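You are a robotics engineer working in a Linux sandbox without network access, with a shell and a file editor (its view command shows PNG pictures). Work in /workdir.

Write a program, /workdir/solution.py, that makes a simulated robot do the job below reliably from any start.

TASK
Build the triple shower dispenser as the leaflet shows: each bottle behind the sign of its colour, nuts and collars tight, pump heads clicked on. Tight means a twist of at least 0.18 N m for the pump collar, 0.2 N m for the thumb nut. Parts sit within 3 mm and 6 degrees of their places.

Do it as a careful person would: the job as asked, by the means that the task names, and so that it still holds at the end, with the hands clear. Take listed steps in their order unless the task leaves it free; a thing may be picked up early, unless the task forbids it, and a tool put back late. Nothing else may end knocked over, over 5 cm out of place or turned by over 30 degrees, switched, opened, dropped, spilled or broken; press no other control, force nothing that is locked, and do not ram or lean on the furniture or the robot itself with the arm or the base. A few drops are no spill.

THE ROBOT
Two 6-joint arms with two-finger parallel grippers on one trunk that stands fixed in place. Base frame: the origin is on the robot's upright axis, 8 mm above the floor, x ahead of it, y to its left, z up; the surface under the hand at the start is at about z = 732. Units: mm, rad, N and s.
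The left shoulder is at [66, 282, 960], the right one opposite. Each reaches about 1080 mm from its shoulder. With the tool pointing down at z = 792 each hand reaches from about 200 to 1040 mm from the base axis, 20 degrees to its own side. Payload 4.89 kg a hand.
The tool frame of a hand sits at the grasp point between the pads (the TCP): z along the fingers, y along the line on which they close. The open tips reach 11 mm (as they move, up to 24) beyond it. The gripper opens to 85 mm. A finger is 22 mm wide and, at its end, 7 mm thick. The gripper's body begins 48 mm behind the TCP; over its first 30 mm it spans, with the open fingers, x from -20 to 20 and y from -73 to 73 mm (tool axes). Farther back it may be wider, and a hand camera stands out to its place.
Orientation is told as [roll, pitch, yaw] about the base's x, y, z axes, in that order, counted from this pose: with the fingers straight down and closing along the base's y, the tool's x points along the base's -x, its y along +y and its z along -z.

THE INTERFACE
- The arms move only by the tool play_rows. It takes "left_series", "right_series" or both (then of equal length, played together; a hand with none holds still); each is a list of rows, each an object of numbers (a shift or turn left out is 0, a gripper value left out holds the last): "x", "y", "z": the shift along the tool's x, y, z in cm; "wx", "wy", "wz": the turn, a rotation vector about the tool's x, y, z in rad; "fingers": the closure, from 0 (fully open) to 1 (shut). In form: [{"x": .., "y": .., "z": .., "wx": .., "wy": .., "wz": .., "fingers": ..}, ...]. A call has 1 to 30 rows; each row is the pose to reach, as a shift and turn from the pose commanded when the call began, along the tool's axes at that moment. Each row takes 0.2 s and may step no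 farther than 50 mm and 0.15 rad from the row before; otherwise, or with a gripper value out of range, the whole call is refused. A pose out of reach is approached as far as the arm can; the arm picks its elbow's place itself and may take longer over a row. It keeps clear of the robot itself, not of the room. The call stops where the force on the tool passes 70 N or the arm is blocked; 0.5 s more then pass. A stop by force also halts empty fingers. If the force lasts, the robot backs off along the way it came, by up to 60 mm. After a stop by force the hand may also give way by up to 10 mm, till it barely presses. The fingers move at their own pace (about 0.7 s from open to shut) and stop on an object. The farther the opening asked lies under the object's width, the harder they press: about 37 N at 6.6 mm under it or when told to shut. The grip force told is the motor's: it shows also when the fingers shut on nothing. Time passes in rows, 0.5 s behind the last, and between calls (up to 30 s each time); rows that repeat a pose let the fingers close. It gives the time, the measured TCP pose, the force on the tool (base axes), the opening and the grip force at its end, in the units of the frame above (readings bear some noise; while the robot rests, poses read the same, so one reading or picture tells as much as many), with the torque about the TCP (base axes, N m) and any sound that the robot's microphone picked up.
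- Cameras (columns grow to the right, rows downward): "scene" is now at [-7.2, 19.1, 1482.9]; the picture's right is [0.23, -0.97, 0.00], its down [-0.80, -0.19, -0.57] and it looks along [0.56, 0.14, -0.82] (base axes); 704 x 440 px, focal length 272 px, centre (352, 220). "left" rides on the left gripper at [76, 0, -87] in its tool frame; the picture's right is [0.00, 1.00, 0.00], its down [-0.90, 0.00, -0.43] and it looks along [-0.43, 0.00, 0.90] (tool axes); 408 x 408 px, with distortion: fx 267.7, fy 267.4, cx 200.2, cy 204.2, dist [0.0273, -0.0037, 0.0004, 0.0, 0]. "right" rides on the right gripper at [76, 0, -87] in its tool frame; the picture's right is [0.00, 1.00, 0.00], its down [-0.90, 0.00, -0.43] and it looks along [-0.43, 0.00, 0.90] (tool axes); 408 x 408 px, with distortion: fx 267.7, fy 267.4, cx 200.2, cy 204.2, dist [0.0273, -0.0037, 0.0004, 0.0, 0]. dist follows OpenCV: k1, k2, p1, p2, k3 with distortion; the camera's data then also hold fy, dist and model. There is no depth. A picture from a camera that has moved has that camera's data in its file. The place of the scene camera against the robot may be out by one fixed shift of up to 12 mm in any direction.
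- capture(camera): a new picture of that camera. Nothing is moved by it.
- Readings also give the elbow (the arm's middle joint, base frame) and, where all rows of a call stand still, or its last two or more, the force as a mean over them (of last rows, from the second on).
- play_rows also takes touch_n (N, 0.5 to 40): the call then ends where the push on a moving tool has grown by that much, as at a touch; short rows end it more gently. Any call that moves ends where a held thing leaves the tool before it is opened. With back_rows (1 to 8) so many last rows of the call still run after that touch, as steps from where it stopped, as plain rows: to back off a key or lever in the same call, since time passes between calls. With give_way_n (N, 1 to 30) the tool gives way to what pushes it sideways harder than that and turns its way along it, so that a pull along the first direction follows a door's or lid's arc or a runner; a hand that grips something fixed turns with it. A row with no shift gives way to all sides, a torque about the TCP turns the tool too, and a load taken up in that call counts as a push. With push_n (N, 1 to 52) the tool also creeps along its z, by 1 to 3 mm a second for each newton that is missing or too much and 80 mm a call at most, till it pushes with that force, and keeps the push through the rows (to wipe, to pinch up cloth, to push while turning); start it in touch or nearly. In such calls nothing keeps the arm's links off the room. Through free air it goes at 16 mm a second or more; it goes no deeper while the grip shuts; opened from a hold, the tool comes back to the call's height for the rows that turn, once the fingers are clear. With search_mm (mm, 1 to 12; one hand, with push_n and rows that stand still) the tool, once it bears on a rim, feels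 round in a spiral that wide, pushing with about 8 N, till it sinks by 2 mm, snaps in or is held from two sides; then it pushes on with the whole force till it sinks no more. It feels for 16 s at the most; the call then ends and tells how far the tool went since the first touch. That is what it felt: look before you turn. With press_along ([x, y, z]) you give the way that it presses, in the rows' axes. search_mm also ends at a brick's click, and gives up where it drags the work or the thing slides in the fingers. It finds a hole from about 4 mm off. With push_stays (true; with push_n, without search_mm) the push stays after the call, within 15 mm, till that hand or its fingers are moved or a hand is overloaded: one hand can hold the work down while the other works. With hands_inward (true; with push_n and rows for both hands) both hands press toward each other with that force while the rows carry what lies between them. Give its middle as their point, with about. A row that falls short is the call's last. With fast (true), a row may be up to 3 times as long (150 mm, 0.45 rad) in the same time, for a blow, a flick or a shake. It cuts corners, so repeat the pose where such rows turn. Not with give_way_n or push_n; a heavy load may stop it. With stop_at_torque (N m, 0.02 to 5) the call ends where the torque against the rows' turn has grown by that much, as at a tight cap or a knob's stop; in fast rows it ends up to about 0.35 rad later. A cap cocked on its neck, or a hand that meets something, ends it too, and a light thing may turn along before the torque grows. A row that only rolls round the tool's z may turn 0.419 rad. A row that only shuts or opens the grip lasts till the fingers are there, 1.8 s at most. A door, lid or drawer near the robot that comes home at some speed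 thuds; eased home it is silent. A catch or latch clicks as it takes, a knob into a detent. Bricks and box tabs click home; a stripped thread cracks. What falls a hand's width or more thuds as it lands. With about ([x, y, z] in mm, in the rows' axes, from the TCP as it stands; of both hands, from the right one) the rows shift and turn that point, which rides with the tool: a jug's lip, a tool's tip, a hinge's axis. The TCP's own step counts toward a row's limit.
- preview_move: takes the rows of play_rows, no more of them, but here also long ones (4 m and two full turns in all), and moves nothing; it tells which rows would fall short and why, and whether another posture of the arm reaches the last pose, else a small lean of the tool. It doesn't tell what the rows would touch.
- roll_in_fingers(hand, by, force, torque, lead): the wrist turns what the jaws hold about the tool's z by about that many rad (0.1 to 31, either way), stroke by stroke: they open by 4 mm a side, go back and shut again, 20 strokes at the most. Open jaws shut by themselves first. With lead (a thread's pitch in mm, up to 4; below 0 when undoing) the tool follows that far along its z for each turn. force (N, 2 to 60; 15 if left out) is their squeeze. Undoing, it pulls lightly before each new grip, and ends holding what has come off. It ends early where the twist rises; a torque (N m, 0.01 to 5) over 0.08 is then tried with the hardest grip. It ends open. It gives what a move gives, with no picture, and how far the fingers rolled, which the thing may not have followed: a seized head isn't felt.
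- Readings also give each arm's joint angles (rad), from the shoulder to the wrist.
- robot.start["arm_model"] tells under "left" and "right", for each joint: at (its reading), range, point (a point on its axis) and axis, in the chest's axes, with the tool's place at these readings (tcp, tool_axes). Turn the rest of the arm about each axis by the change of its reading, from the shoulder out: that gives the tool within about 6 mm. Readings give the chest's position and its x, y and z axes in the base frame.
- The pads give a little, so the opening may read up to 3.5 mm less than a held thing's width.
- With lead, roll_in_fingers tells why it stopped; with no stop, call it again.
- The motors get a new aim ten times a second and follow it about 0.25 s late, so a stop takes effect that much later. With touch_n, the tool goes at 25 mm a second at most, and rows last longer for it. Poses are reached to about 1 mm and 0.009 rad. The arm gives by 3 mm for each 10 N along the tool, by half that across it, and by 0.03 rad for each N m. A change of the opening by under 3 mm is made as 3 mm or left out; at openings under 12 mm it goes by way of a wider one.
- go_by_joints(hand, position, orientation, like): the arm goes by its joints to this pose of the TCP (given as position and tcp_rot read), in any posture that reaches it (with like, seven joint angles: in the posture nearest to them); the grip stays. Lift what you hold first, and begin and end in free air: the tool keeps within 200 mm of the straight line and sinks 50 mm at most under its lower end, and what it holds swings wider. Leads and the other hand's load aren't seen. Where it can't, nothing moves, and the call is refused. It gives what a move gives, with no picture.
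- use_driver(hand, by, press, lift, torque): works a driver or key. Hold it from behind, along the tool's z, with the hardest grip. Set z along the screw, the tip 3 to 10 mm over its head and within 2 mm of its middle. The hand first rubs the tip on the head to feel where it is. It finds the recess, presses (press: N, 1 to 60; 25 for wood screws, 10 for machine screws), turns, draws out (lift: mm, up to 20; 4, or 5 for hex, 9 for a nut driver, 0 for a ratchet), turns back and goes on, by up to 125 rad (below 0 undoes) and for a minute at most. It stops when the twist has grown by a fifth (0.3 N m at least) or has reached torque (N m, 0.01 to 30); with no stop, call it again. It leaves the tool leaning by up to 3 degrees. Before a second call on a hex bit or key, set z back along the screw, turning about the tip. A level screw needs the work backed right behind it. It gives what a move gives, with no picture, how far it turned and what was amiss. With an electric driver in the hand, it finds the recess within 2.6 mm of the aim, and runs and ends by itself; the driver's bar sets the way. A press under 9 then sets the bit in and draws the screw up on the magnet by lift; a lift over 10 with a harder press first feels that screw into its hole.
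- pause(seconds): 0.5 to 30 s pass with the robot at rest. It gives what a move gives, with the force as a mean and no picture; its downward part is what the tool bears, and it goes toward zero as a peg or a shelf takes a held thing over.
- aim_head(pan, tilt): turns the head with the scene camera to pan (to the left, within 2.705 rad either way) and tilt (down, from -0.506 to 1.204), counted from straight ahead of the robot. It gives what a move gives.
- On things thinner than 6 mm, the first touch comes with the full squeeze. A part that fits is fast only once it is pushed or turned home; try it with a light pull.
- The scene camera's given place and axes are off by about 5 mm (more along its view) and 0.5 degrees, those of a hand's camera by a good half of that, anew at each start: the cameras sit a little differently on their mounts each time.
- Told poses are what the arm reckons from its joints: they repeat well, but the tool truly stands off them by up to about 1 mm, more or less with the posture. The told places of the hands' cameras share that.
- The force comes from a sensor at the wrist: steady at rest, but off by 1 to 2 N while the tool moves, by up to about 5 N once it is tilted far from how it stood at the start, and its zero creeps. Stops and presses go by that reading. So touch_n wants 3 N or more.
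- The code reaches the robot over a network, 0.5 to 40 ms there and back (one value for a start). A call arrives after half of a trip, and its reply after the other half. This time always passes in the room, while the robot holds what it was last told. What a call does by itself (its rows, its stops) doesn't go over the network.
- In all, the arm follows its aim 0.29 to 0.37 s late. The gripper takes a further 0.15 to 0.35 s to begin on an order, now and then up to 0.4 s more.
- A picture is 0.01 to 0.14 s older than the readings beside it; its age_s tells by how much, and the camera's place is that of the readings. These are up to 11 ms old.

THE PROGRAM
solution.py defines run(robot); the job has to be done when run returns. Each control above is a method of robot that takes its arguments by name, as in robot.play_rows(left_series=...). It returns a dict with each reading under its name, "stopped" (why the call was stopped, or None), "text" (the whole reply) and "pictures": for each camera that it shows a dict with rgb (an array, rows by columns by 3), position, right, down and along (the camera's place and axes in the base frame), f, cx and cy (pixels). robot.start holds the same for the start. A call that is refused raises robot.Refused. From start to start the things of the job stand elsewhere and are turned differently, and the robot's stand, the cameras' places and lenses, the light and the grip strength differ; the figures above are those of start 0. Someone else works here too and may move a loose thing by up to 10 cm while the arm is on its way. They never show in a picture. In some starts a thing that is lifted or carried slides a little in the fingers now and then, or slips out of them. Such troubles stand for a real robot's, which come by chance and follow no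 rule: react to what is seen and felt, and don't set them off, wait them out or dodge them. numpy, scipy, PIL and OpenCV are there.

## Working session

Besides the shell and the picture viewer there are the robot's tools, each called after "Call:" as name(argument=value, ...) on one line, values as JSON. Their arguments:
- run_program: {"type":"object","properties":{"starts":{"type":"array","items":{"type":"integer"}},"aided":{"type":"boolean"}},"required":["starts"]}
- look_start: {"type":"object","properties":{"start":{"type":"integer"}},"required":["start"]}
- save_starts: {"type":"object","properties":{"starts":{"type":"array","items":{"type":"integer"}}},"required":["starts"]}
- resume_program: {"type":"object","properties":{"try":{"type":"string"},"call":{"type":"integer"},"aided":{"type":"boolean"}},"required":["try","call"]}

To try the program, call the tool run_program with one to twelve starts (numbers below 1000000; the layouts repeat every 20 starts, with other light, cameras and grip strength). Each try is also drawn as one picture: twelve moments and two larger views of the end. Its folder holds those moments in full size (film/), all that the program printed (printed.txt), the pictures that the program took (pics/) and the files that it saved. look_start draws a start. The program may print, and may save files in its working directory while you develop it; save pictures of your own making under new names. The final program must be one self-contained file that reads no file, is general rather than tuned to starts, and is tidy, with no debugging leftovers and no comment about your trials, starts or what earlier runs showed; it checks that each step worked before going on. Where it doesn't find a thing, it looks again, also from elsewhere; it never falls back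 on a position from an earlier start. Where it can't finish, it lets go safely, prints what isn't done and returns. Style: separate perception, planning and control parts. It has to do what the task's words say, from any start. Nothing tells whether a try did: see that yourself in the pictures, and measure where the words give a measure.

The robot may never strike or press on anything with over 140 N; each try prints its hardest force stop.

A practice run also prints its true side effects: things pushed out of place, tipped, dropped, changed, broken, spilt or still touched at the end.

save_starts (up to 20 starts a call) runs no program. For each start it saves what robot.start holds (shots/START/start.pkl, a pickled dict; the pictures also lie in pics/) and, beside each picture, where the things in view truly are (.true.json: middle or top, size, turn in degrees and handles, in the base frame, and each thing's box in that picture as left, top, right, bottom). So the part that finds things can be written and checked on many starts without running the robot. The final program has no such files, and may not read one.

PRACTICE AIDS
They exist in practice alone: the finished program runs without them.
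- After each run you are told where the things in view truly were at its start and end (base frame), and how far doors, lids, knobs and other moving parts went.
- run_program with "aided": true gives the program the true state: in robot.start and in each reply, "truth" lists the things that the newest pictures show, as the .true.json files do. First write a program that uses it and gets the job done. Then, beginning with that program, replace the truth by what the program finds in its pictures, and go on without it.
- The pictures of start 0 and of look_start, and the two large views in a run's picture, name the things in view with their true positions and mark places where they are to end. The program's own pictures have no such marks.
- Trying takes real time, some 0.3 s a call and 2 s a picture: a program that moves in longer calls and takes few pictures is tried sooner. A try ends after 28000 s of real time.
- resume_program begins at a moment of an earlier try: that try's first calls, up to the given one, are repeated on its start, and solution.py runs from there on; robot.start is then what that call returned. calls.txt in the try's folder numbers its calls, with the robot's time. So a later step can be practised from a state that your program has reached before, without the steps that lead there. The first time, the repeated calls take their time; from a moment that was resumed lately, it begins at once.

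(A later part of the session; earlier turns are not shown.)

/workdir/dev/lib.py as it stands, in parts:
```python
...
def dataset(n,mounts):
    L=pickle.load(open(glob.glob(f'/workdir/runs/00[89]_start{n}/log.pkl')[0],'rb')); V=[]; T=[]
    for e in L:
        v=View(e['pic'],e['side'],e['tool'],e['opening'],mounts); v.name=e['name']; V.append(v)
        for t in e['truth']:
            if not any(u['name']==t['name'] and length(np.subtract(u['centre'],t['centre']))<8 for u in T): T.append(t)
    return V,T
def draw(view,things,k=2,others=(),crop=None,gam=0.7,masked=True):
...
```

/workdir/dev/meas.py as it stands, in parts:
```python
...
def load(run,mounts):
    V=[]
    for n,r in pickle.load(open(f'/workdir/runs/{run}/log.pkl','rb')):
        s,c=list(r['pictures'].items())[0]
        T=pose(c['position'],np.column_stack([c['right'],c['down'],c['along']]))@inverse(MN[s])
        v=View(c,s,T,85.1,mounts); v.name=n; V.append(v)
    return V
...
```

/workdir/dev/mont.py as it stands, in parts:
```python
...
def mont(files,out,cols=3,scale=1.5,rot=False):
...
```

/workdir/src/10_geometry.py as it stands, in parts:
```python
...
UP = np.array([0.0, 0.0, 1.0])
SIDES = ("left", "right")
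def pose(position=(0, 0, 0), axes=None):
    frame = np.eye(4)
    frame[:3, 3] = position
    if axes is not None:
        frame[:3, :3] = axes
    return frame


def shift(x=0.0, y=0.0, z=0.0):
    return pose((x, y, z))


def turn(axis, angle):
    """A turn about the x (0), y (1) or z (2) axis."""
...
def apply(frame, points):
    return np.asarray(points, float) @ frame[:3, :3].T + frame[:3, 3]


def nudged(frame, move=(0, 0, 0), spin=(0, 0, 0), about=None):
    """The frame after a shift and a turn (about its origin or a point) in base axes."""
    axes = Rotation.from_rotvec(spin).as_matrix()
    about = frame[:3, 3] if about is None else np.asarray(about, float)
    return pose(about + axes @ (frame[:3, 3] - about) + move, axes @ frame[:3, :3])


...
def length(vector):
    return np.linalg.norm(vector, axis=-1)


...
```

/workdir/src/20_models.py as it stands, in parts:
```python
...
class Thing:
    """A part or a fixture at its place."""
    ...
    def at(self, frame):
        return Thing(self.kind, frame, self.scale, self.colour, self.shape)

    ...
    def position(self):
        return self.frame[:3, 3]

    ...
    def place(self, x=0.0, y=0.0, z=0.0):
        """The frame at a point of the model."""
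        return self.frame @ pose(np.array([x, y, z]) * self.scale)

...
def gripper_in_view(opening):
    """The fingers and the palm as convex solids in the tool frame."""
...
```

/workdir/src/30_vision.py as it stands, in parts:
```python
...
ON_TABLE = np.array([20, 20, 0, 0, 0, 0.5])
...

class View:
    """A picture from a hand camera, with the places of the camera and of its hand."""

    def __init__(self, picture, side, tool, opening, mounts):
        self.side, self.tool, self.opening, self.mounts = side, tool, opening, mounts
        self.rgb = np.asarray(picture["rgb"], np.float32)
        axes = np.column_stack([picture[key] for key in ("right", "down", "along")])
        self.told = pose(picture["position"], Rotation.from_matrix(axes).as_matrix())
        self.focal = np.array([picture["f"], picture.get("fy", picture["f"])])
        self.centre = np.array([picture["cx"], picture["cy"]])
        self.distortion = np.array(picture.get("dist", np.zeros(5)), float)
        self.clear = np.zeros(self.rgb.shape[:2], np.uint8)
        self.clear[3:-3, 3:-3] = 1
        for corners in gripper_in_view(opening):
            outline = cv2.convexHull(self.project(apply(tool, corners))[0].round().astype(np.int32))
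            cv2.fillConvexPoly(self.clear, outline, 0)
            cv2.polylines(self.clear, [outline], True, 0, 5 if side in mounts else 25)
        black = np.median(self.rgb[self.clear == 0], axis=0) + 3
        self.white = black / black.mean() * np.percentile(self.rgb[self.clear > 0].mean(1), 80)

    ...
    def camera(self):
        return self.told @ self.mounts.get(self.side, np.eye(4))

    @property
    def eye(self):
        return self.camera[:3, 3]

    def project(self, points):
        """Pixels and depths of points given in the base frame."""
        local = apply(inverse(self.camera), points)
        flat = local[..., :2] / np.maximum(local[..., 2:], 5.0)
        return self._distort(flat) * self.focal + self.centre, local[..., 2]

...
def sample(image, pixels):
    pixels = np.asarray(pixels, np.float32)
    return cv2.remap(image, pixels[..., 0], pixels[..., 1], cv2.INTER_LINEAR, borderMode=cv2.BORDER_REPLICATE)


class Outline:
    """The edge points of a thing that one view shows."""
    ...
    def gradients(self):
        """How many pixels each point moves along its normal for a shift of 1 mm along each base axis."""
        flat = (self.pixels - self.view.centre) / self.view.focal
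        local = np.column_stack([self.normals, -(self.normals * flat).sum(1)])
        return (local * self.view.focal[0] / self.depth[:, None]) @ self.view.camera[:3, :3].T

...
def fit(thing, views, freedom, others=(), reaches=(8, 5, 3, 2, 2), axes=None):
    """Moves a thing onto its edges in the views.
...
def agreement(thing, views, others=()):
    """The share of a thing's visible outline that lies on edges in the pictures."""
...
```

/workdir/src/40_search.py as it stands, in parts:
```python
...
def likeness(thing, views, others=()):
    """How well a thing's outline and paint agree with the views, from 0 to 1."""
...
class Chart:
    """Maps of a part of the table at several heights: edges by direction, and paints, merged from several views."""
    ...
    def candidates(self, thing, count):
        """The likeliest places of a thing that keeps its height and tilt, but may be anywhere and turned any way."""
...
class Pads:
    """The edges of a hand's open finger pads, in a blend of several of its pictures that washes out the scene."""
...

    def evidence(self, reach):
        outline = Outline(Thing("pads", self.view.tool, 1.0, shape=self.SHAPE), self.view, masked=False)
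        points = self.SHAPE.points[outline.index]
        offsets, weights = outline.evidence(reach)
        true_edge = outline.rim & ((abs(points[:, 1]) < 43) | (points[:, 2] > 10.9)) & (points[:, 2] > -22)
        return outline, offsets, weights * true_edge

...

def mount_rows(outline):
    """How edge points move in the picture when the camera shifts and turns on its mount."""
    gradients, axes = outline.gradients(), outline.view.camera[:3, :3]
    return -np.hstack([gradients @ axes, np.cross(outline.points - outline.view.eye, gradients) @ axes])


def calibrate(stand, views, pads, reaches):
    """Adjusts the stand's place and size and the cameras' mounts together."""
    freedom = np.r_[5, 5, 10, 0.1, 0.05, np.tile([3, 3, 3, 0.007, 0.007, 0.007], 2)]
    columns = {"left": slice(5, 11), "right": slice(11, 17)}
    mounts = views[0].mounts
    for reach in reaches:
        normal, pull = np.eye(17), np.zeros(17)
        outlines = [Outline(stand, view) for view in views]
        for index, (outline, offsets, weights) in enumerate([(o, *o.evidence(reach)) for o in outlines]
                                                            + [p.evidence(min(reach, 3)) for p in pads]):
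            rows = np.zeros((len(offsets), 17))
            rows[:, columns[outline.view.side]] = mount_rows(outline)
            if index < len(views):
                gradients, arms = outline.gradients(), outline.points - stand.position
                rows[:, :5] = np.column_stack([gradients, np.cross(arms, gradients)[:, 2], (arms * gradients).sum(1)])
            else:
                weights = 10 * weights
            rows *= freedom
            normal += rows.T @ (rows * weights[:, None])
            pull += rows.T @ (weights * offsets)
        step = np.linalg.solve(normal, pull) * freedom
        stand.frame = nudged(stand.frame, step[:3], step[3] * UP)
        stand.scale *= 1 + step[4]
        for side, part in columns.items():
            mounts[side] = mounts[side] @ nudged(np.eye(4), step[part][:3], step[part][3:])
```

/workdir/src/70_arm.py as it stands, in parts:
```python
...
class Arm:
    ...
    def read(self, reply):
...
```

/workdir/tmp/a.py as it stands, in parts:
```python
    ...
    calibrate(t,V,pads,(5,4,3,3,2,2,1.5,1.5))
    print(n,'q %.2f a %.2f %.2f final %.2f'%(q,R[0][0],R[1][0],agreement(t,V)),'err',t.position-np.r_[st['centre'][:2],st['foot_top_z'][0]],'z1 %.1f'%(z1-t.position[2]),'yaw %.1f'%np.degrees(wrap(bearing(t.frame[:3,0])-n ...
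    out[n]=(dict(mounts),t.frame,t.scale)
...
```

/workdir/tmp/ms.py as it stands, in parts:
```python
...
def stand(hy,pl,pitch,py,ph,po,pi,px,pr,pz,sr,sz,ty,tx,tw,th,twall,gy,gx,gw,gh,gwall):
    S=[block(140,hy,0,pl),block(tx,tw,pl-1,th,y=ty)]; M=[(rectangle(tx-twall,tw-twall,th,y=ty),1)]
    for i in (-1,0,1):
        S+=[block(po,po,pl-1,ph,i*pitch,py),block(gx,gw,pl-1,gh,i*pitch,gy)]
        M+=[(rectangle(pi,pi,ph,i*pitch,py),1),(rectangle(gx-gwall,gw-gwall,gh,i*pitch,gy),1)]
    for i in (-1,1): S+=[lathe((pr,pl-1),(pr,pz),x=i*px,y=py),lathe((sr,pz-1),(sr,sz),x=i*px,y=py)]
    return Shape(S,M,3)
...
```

View /workdir/tmp/m.png

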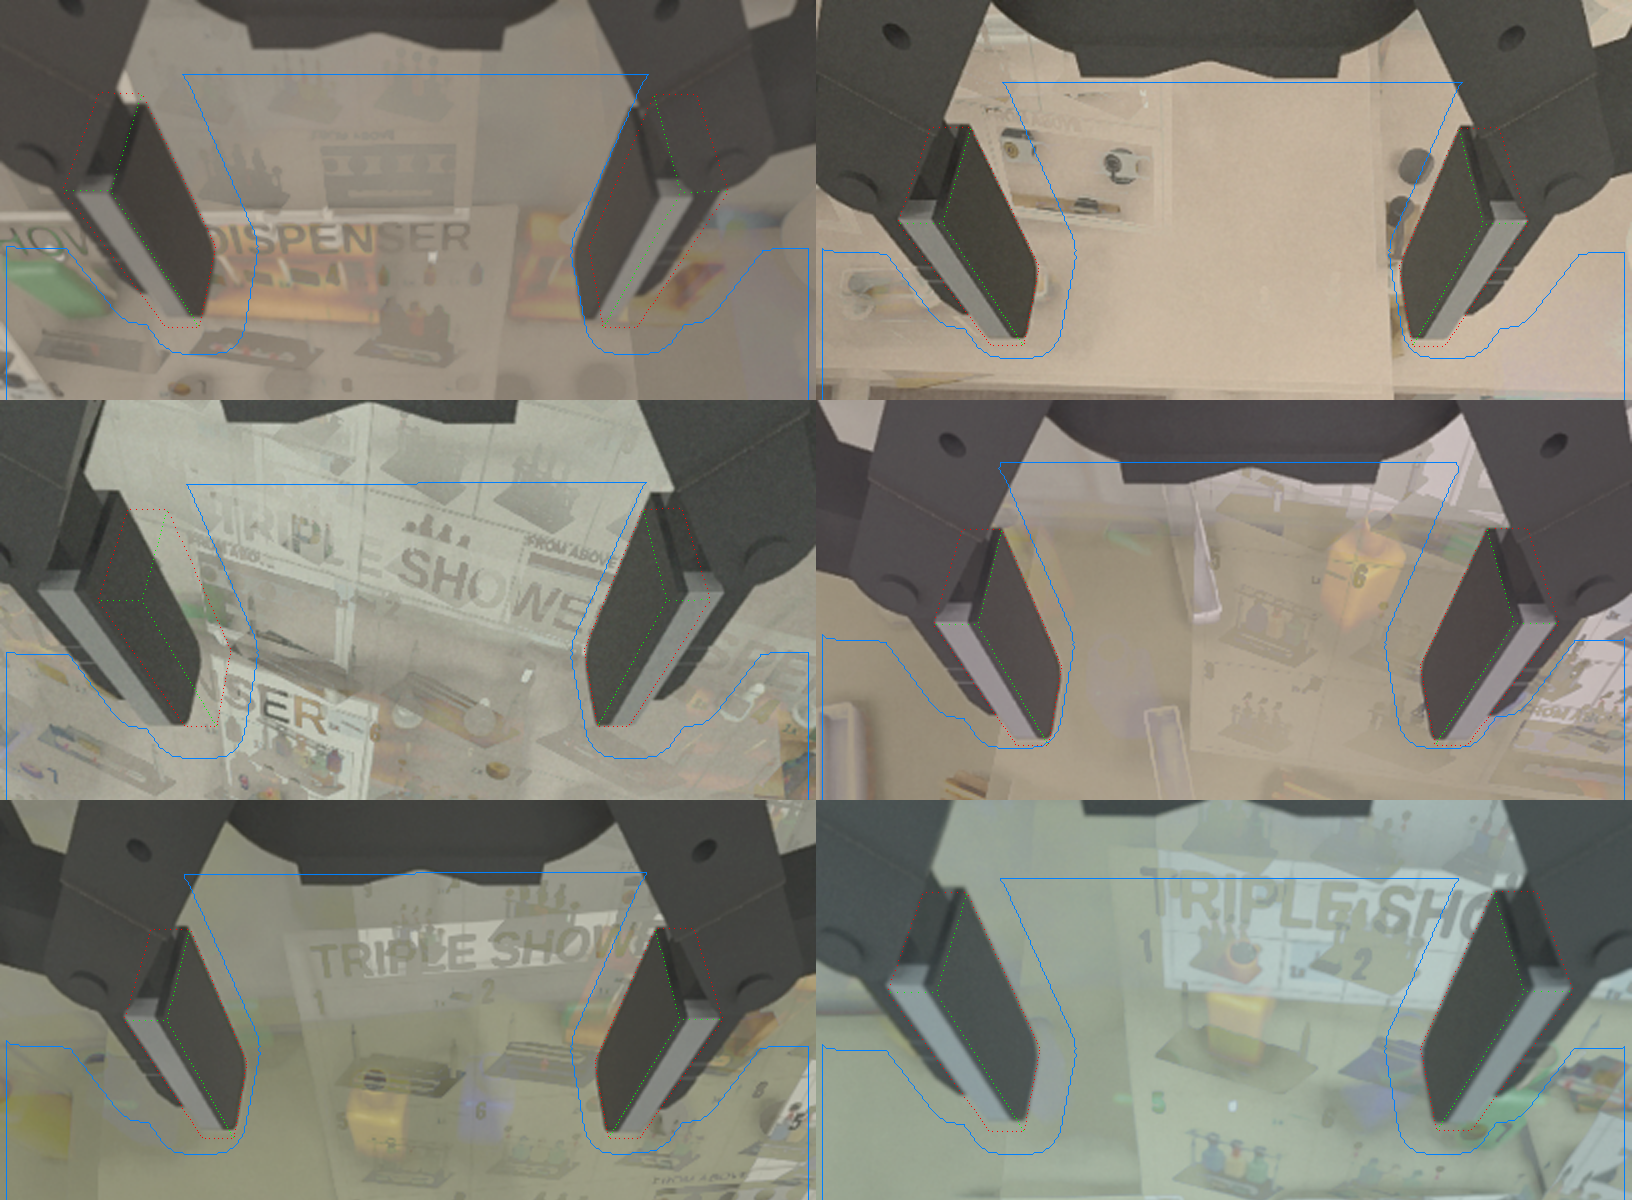

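```bash
cd /workdir && python3 - <<'EOF'
p='/workdir/src/40_search.py'; s=open(p).read()
a=s.index('    def evidence(self, reach):'); b=s.index('def mount_rows')
s=s[:a]+'''    def outline(self):
        outline = Outline(Thing("pads", self.view.tool, 1.0, shape=self.SHAPE), self.view, masked=False)
        x, y, z = self.SHAPE.points[outline.index].T
        outline.sizes = outline.sizes * (outline.rim & (abs(y) < 43) & (z > -22) & ((abs(x) < 8) | (z < 8)))
        return outline

    def rough_mount(self):
        """Tries all shifts of the camera for the one that has the pads' outline dark inside and light outside."""
        view = self.view
        view.mounts[view.side] = np.eye(4)
        outline = self.outline()
        points, normals = outline.points[outline.sizes > 0], outline.normals[outline.sizes > 0]
        shifts = np.array(list(itertools.product(np.arange(-10, 10.1, 0.8), repeat=3)))
        pixels = view.project(points - (shifts @ view.camera[:3, :3].T)[:, None])[0]
        light = np.log(view.rgb.mean(2) + 5)
        contrast = np.minimum(sample(light, pixels + 2 * normals) - sample(light, pixels - 2 * normals), 0.8)
        view.mounts[view.side] = pose(shifts[contrast.sum(1).argmax()])


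'''+s[b:]
s=s.replace('''        outlines = [Outline(stand, view) for view in views]
        for index, (outline, offsets, weights) in enumerate([(o, *o.evidence(reach)) for o in outlines]
                                                            + [p.evidence(min(reach, 3)) for p in pads]):
''','''        for index, outline in enumerate([Outline(stand, view) for view in views] + [pair.outline() for pair in pads]):
            offsets, weights = outline.evidence(reach if index < len(views) else min(reach, 3))
''')
open(p,'w').write(s)
EOF
sed -i 's/,np.round(pw),\*\[np.round(x,1) for s in SIDES for x in (m0\[s\],mounts\[s\]\[:3,3\]-m0\[s\])\]/,*[np.round(x,1) for s in SIDES for x in (mounts[s][:3,3]-m0[s],np.degrees(Rotation.from_matrix(mounts[s][:3,:3]).as_rotvec()))]/' tmp/a.py; echo "print(np.mean([o[0][s][:3,3] for o in out.values() for s in SIDES],0),np.mean([np.degrees(Rotation.from_matrix(o[0][s][:3,:3]).as_rotvec()) for o in out.values() for s in SIDES],0))" >> tmp/a.py; python3 tmp/a.py
```

```text
0 q 0.55 a 0.72 0.48 final 0.76 err [0.32 0.31 0.29] z1 -0.2 yaw 0.1 len -0.3 [ 0.1 -0.8  0.3] [-0.3 -0.1  0.3] [-0.5 -0.3 -0.6] [ 0.1  0.3 -0.2] t 2.9 1.1
1 q 0.57 a 0.77 0.51 final 0.80 err [-0.18  0.32 -0.01] z1 -0.2 yaw -0.0 len -0.0 [-0.4 -0.4 -0.5] [-0.  0. -0.] [-0.   0.4 -0.6] [ 0.3 -0.1 -0.1] t 2.9 1.1
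2 q 0.52 a 0.74 0.48 final 0.76 err [ 0.73 -0.63  0.46] z1 0.7 yaw -0.1 len -0.5 [-0.3  0.8 -1.1] [-0.1  0.1  0.1] [-0.7  0.  -0.1] [ 0.   0.1 -0. ] t 3.0 1.2
3 q 0.59 a 0.80 0.42 final 0.80 err [1.01 0.28 0.58] z1 0.3 yaw 0.1 len -0.5 [-0.8  0.2  0.1] [-0.3  0.4 -0. ] [-0.4 -0.5 -0.5] [-0.2  0.1 -0.1] t 2.9 1.2
4 q 0.58 a 0.73 0.43 final 0.71 err [ 0.09  0.64 -0.16] z1 -0.5 yaw 0.0 len -1.1 [-0.9 -0.2 -0.4] [-0.1  0.3  0. ] [ 0.2  0.  -0.2] [ 0.1 -0.1 -0.2] t 3.0 1.3
5 q 0.59 a 0.74 0.46 final 0.76 err [ 0.63 -0.31  1.01] z1 -0.4 yaw -0.4 len -0.4 [-1.   0.4 -0.2] [-0.   0.2 -0.3] [0.7 0.2 0.4] [-0.2 -0.1  0.4] t 3.0 1.3
6 q 0.57 a 0.78 0.44 final 0.73 err [0.51 0.07 0.04] z1 1.1 yaw -0.1 len -0.5 [ 1.   0.6 -0.1] [ 0.2 -0.3 -0. ] [-0.1  0.2 -0.4] [-0.1  0.   0. ] t 2.8 1.2
7 q 0.52 a 0.63 0.34 final 0.75 err [0.38 0.84 0.09] z1 -1.2 yaw 0.3 len -0.3 [-2.   0.8 -0.1] [ 0.4  0.7 -0.4] [-0.1 -0.1 -0.2] [ 0.  -0.  -0.1] t 3.2 1.3
8 q 0.65 a 0.81 0.52 final 0.75 err [ 0.52 -1.12  0.9 ] z1 1.7 yaw 0.4 len -0.7 [-0.3  0.3 -0.2] [0.2 0.3 0.3] [-0.  -0.1  0.6] [-0.1  0.1 -0. ] t 3.0 1.2
9 q 0.62 a 0.78 0.47 final 0.67 err [ 0.42 -1.05  3.89] z1 -2.6 yaw 0.0 len -3.2 [ 0.1 -0.5  0.1] [-0.3  0.1  0.4] [-0.5 -0.2  0.3] [-0.4  0.  -0.2] t 3.1 1.3
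10 q 0.58 a 0.75 0.47 final 0.74 err [ 0.42 -0.9   0.11] z1 -0.3 yaw 0.4 len -1.1 [ 0.5  0.2 -0.2] [-0.1 -0.2  0.3] [ 0.1 -0.  -0.1] [ 0.1 -0.  -0.2] t 3.3 1.3
11 q 0.59 a 0.80 0.52 final 0.79 err [0.16 0.74 1.52] z1 0.2 yaw -0.3 len -0.7 [-0.4  0.3 -0.3] [-0.1  0.  -0.1] [-0.2  0.1  0.3] [-0.   0.2 -0. ] t 3.3 1.1
12 q 0.64 a 0.80 0.41 final 0.79 err [-0.42 -0.02  0.68] z1 -0.3 yaw -0.2 len -0.5 [0.8 0.1 0.2] [-0.3 -0.2  0.2] [-1.1 -0.6  0. ] [ 0.   0.4 -0.3] t 2.8 1.2
13 q 0.55 a 0.74 0.45 final 0.71 err [ 0.27 -0.33  1.1 ] z1 0.8 yaw 0.4 len -1.6 [-0.3 -0.1 -0.3] [ 0.   0.2 -0.2] [-0.4 -0.  -0.1] [-0.1  0.1  0.1] t 2.8 1.1
14 q 0.57 a 0.80 0.47 final 0.80 err [ 0.52 -0.48  0.25] z1 1.0 yaw -0.0 len -0.3 [ 0.2  0.3 -0.7] [ 0.1 -0.   0.1] [ 0.3  0.5 -0.1] [ 0.   0.  -0.1] t 2.9 1.2
15 q 0.53 a 0.79 0.55 final 0.78 err [0.25 0.1  0.44] z1 0.2 yaw 0.0 len -0.6 [-0.7  0.6  0.1] [-0.   0.1 -0.3] [-0.9  0.2  0. ] [0.1 0.3 0.1] t 2.7 1.1
16 q 0.63 a 0.76 0.48 final 0.78 err [0.04 0.42 0.58] z1 0.2 yaw 0.2 len -0.7 [-0.9 -0.3 -0.5] [-0.1  0.2 -0. ] [-0.7 -0.4  0.2] [-0.2  0.1 -0.2] t 2.6 1.1
17 q 0.58 a 0.76 0.50 final 0.74 err [ 0.62 -0.14  0.93] z1 0.2 yaw -0.1 len -0.6 [-0.4  0.6  0.1] [-0.2  0.2 -0.1] [ 0.1  0.2 -0.5] [ 0.2  0.1 -0.1] t 3.2 1.2
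18 q 0.57 a 0.75 0.46 final 0.77 err [-0.15 -0.02  0.74] z1 -0.1 yaw 0.2 len -0.8 [ 0.5  0.1 -0.4] [ 0.  -0.   0.2] [-0.5  0.   0.2] [-0.1  0.1 -0.3] t 3.2 1.2
19 q 0.58 a 0.74 0.43 final 0.75 err [-0.95  0.09  0.49] z1 -1.0 yaw 0.3 len -1.4 [-0.6  0.1 -0.1] [ 0.  -0.  -0.5] [-0.3  0.6 -0.2] [ 0.3  0.  -0.1] t 3.1 1.2
[ 0.05  0.81 -1.36] [-0.02  0.09 -0.04]
```

```bash
cd /workdir && cat > tmp/b.py <<'EOF'
exec(open('/workdir/dev/lib.py').read())
C=pickle.load(open('tmp/cal.pkl','rb'))
n=9
mounts,f,sc=C[n]; V,T=dataset(n,mounts); t=Thing('stand',f,sc)
for v in V:
    u=t.at(f.copy()); q=fit(u,[v],[5,5,10,0,0,.1],reaches=(3,3,2,2,1.5,1.5)); print(v.side,v.name,round(q,2),u.position-t.position,v.focal)
mont([draw(V[i],[t],3,crop=120) for i in (2,6,11,15)],'tmp/m.png',2,1)
pads=[Pads([v for v in V if v.side==s]) for s in SIDES]
for i in range(4):
    calibrate(t,V,pads,(4,4,3,3,3,2,2,2)); print(t.position,t.scale*280,agreement(t,V))
EOF
python3 tmp/b.py
```

```text
left survey 0.0 [0. 0. 0.] [267.7 267.4]
left survey 0.78 [1.3  2.36 4.29] [267.7 267.4]
left survey 0.8 [ 0.12 -0.11  2.05] [267.7 267.4]
left survey 0.79 [-2.24  0.38  1.17] [267.7 267.4]
left cal 0.7 [-1.6  -1.19 -1.4 ] [267.7 267.4]
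left cal 0.72 [-1.03 -1.23 -0.31] [267.7 267.4]
left cal 0.87 [-1.01 -0.75 -0.78] [267.7 267.4]
left cal 0.77 [-1.19 -0.19 -0.73] [267.7 267.4]
left cal 0.73 [-1.21 -0.17 -1.22] [267.7 267.4]
right survey 0.0 [0. 0. 0.] [267.7 267.4]
right survey 0.84 [-0.56  0.29 -0.62] [267.7 267.4]
right survey 0.82 [-0.01 -1.1   2.5 ] [267.7 267.4]
right survey 0.77 [-0.58  1.03  1.29] [267.7 267.4]
right cal 0.77 [-0.02  0.64 -0.46] [267.7 267.4]
right cal 0.83 [-0.11  0.62 -0.45] [267.7 267.4]
right cal 0.84 [ 0.14  0.95 -0.77] [267.7 267.4]
right cal 0.75 [ 0.03  1.02 -0.28] [267.7 267.4]
right cal 0.75 [ 0.22  0.97 -1.32] [267.7 267.4]
[774.25  83.25 751.9 ] 259.60639557735226 0.6840013792660775
[774.25  83.31 751.73] 259.6946983385231 0.6863047462312636
[774.25  83.33 751.69] 259.7187676241106 0.6865714104542634
[774.25  83.33 751.67] 259.72913863564014 0.6866354942813586
```

View /workdir/tmp/m.png

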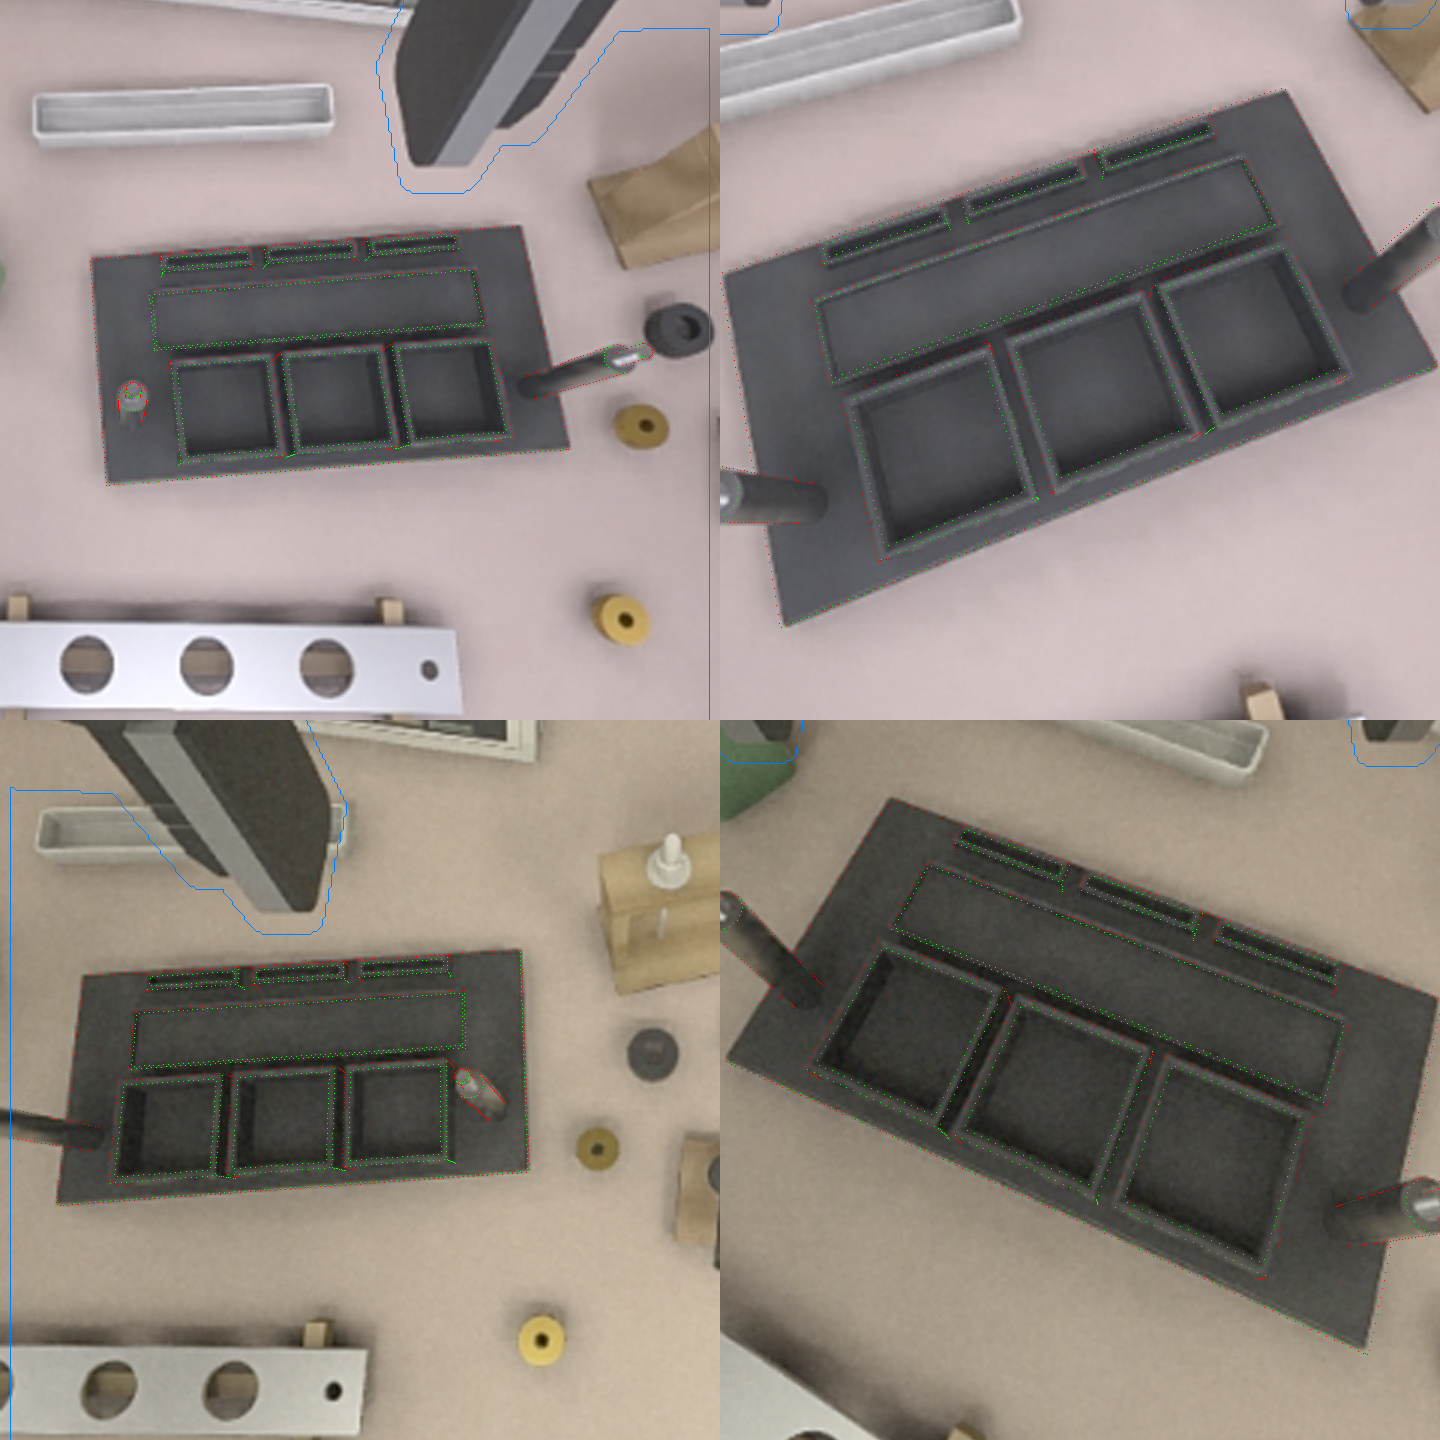

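```bash
cd /workdir && python3 - <<'EOF'
p='/workdir/src/30_vision.py'; s=open(p).read()
s=s.replace('''class View:
    """A picture from a hand camera, with the places of the camera and of its hand."""

    def __init__(self, picture, side, tool, opening, mounts):
        self.side, self.tool, self.opening, self.mounts = side, tool, opening, mounts
''','''class Calibration:
    """How a hand's camera truly sits on its mount, and how far the hand stands off its told place."""

    def __init__(self):
        self.mount, self.offset = np.eye(4), np.eye(4)


class View:
    """A picture from a hand camera, with the places of the camera and of its hand."""

    def __init__(self, picture, told_tool, opening, calibration):
        self.told_tool, self.opening, self.calibration = told_tool, opening, calibration
''')
s=s.replace('''        self.clear = np.zeros(self.rgb.shape[:2], np.uint8)
''','''        self.mask_gripper()

    def mask_gripper(self):
        self.clear = np.zeros(self.rgb.shape[:2], np.uint8)
''').replace("gripper_in_view(opening):","gripper_in_view(self.opening):").replace("apply(tool, corners)","apply(self.tool, corners)").replace("5 if side in mounts else 25","5")
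s=s.replace('''        return self.told @ self.mounts.get(self.side, np.eye(4))
''','''        return self.calibration.offset @ self.told @ self.calibration.mount

    @property
    def tool(self):
        return self.calibration.offset @ self.told_tool
''')
open(p,'w').write(s)
p='/workdir/src/40_search.py'; s=open(p).read()
s=s.replace("view.mounts[view.side]","view.calibration.mount")
a=s.index('def mount_rows')
s=s[:a]+'''def calibrate(stand, views, pads, reaches):
    """Adjusts the stand's place and size, the cameras' mounts and the offset between the arms together."""
    freedom = np.r_[5, 5, 10, 0.1, 0.05, 1, 1, 1, np.tile([3, 3, 3, 0.007, 0.007, 0.007], 2)]
    hands = {pair.view.calibration: (sign, slice(first, first + 6)) for pair, sign, first in zip(pads, (1, -1), (8, 14))}
    for reach in reaches:
        normal, pull = np.eye(20), np.zeros(20)
        pull[5:8] = -pads[0].view.calibration.offset[:3, 3]
        for index, outline in enumerate([Outline(stand, view) for view in views] + [pair.outline() for pair in pads]):
            on_stand, view = index < len(views), outline.view
            offsets, weights = outline.evidence(reach if on_stand else min(reach, 3))
            gradients, axes, (sign, columns) = outline.gradients(), view.camera[:3, :3], hands[view.calibration]
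            rows = np.zeros((len(offsets), 20))
            rows[:, columns] = -np.hstack([gradients @ axes, np.cross(outline.points - view.eye, gradients) @ axes])
            if on_stand:
                levers = outline.points - stand.position
                rows[:, :8] = np.column_stack([gradients, np.cross(levers, gradients)[:, 2],
                                               (levers * gradients).sum(1), -sign * gradients])
            rows, weights = rows * freedom, weights * (1 if on_stand else 10)
            normal += rows.T @ (rows * weights[:, None])
            pull += rows.T @ (weights * offsets)
        step = np.linalg.solve(normal, pull) * freedom
        stand.frame = nudged(stand.frame, step[:3], step[3] * UP)
        stand.scale *= 1 + step[4]
        for calibration, (sign, columns) in hands.items():
            calibration.offset = nudged(calibration.offset, sign * step[5:8])
            calibration.mount = calibration.mount @ nudged(np.eye(4), *np.split(step[columns], 2))


'''
open(p,'w').write(s)
p='/workdir/dev/lib.py'; s=open(p).read()
s=s.replace("View(e['pic'],e['side'],e['tool'],e['opening'],mounts); v.name=e['name']","View(e['pic'],e['tool'],e['opening'],mounts.setdefault(e['side'],Calibration())); v.side=e['side']; v.name=e['name']")
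open(p,'w').write(s)
EOF
cat > dev/tcal.py <<'EOF'
exec(open('/workdir/dev/lib.py').read())
out={}
for n in range(20):
    mounts={}; V,T=dataset(n,mounts); t0=time.time()
    st=[t for t in T if t['name']=='dispenser stand'][0]
    S=[v for v in V if v.name=='survey']
    pads=[Pads([v for v in V if v.side==s]) for s in SIDES]; pw=[p.rough_mount() for p in pads]
    for v in V: v.mask_gripper()
    t=Thing('stand',shift(*st['centre'][:2],740)@turn(2,np.radians(st['yaw'])),round(st['size'][0]/280*25)/25); calibrate(t,S,pads,(8,6,4,3,2)); z1=t.position[2]
    calibrate(t,V,pads,(5,4,3,3,2,2,1.5,1.5))
    E=[]
    for v in V:
        if v.name=='cal':
            u=t.at(t.frame.copy()); q=fit(u,[v],[5,5,10,0,0,.1],reaches=(2,2,1.5,1.5)); E.append(u.position-t.position)
    print(n,'final %.2f'%(agreement(t,V)),'err',t.position-np.r_[st['centre'][:2],st['foot_top_z'][0]],'z1 %.1f'%(z1-t.position[2]),'len %.1f'%(t.scale*280-st['size'][0]),mounts['left'].offset[:3,3],'view rms',np.sqrt(np.mean(np.square(E),0)))
    out[n]=(mounts,t.frame,t.scale)
pickle.dump(out,open('tmp/cal.pkl','wb'))
EOF
python3 dev/tcal.py
```

```text
0 final 0.76 err [0.33 0.32 0.34] z1 0.0 len -0.3 [-0.09 -0.21  0.23] view rms [0.14 0.1  0.38]
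1 final 0.80 err [-0.18  0.32  0.05] z1 -2.3 len -0.1 [-0.11 -0.16  0.25] view rms [0.16 0.1  0.32]
2 final 0.78 err [ 0.7  -0.65  1.77] z1 -1.0 len -1.4 [-0.45  0.01 -0.32] view rms [0.18 0.09 0.3 ]
3 final 0.81 err [1.02 0.26 0.51] z1 0.2 len -0.4 [ 0.33 -0.09 -0.06] view rms [0.15 0.08 0.09]
4 final 0.74 err [ 0.06  0.51 -0.26] z1 -0.5 len -0.8 [ 0.12  0.66 -0.23] view rms [0.14 0.11 0.17]
5 final 0.78 err [ 0.63 -0.33  0.91] z1 -0.8 len -0.2 [0.04 0.43 0.15] view rms [0.21 0.11 0.44]
6 final 0.80 err [ 0.33  0.12 -0.05] z1 0.6 len -0.3 [-0.75  0.15  0.1 ] view rms [0.13 0.11 0.23]
7 final 0.75 err [0.58 0.99 0.33] z1 -3.0 len -0.3 [0.14 0.4  0.07] view rms [0.4  0.27 0.43]
8 final 0.79 err [ 0.42 -1.12  1.24] z1 1.2 len -1.0 [ 0.33 -0.44  0.11] view rms [0.09 0.13 0.22]
9 final 0.77 err [-0.03 -0.97 -0.99] z1 1.3 len -0.0 [0.71 0.93 0.22] view rms [0.22 0.14 0.37]
10 final 0.76 err [ 0.37 -0.85  0.26] z1 -0.6 len -1.2 [ 0.23 -0.34  0.19] view rms [0.09 0.2  0.37]
11 final 0.79 err [0.15 0.73 1.47] z1 -0.2 len -0.7 [0.   0.11 0.55] view rms [0.14 0.14 0.14]
12 final 0.79 err [-0.42 -0.03  0.7 ] z1 -0.1 len -0.6 [ 0.08 -0.09  0.4 ] view rms [0.13 0.11 0.19]
13 final 0.76 err [ 0.15 -0.31  0.89] z1 0.7 len -1.4 [-0.6   0.39 -0.09] view rms [0.1  0.08 0.23]
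14 final 0.81 err [ 0.54 -0.46  0.28] z1 0.7 len -0.3 [-0.07 -0.32  0.15] view rms [0.06 0.17 0.12]
15 final 0.82 err [0.15 0.07 0.51] z1 -0.2 len -0.6 [-0.45 -0.34 -0.11] view rms [0.13 0.1  0.21]
16 final 0.78 err [0.04 0.44 0.44] z1 0.2 len -0.5 [0.06 0.18 0.43] view rms [0.13 0.06 0.32]
17 final 0.78 err [ 0.6  -0.11  1.4 ] z1 -0.2 len -0.9 [ 0.29 -0.54 -0.02] view rms [0.15 0.13 0.32]
18 final 0.77 err [-0.14 -0.02  0.64] z1 -0.3 len -0.8 [-0.19  0.16  0.23] view rms [0.21 0.11 0.31]
19 final 0.76 err [-0.87  0.07  0.52] z1 -1.0 len -1.5 [ 0.25 -0.09 -0.24] view rms [0.16 0.12 0.5 ]
```

```bash
cd /workdir && cat > dev/tdet.py <<'EOF'
exec(open('/workdir/dev/lib.py').read())
C=pickle.load(open('tmp/cal.pkl','rb')); out={}
for n in map(int,sys.argv[1:]):
    mounts,f,sc=C[n]; V,T=dataset(n,mounts); st=Thing('stand',f,sc); t0=time.time()
    S=[v for v in V if v.name=='survey']; z=f[2,3]
    ch=Chart(S,z,(200,-650),(1200,800),3.0); found=[st]; txt=''
    for kind,col,h,cnt in [('leaflet',None,0,1),('rack',None,0,1),('bottle','blue',0,1),('bottle','yellow',0,1),('bottle','green',0,1),('holder',None,0,1),('board',None,0,1),('bar',None,15.5,1),('tray',None,0,1),('head',None,10,3),('collar',None,0,3),('nut',None,0,2),('sign','blue',5.5,1),('sign','yellow',5.5,1),('sign','green',5.5,1),('insert',None,8.5,3)]:
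        p=Thing(kind,shift(z=z+h*sc),1.0 if kind=='leaflet' else sc,col); R=[]
        for q,fr in ch.candidates(p,cnt+3):
            u=p.at(fr); W=sorted(S,key=lambda v:length(v.eye-u.pivot))[:4]; fit(u,W,ON_TABLE,found,(4,3,2,2)); R.append((likeness(u,W,found),q,u))
        R.sort(key=lambda r:-r[0]); K=[]
        for r in R:
            if all(length(r[2].position-k[2].position)>15 for k in K): K.append(r)
        found+=[k[2] for k in K[:cnt]]
        txt+=f" {kind[:3]}{(col or '')[:1]} "+','.join('%d'%(100*k[0]) for k in K[cnt-1:cnt])+'/'+','.join('%d'%(100*k[0]) for k in K[cnt:cnt+1])
    print(n,txt,'t %.0f'%(time.time()-t0),flush=True)
    pickle.dump([(t.kind,t.frame,t.scale,t.colour) for t in found],open(f'tmp/found{n}.pkl','wb'))
mont([draw(v,found,2,found) for v in (S[0],S[2],S[3],S[7])],'tmp/m.png',2,1)
EOF
python3 dev/tdet.py 1 2 3 0
```

```text
1  lea 68/56 rac 78/56 botb 80/ boty 85/ botg 80/35 hol 84/72 boa 65/54 bar 87/65 tra 71/60 hea 87/60 col 85/58 nut 84/49 sigb 45/42 sigy 62/48 sigg 53/39 ins 51/44 t 8
2  lea 78/35 rac 73/50 botb 81/29 boty 71/21 botg 75/ hol 65/47 boa 78/72 bar 86/66 tra 74/0 hea 72/56 col 80/30 nut 76/1 sigb 46/13 sigy 61/50 sigg 24/13 ins 79/47 t 8
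3  lea 63/46 rac 80/61 botb 80/28 boty 79/ botg 77/24 hol 75/45 boa 71/70 bar 93/70 tra 80/71 hea 87/61 col 86/61 nut 84/54 sigb 9/8 sigy 65/63 sigg 15/13 ins 76/50 t 8
0  lea 74/49 rac 74/58 botb 79/ boty 76/ botg 71/31 hol 82/79 boa 77/68 bar 91/70 tra 61/ hea 85/54 col 84/32 nut 83/56 sigb 24/7 sigy 47/41 sigg 41/9 ins 43/25 t 7
```

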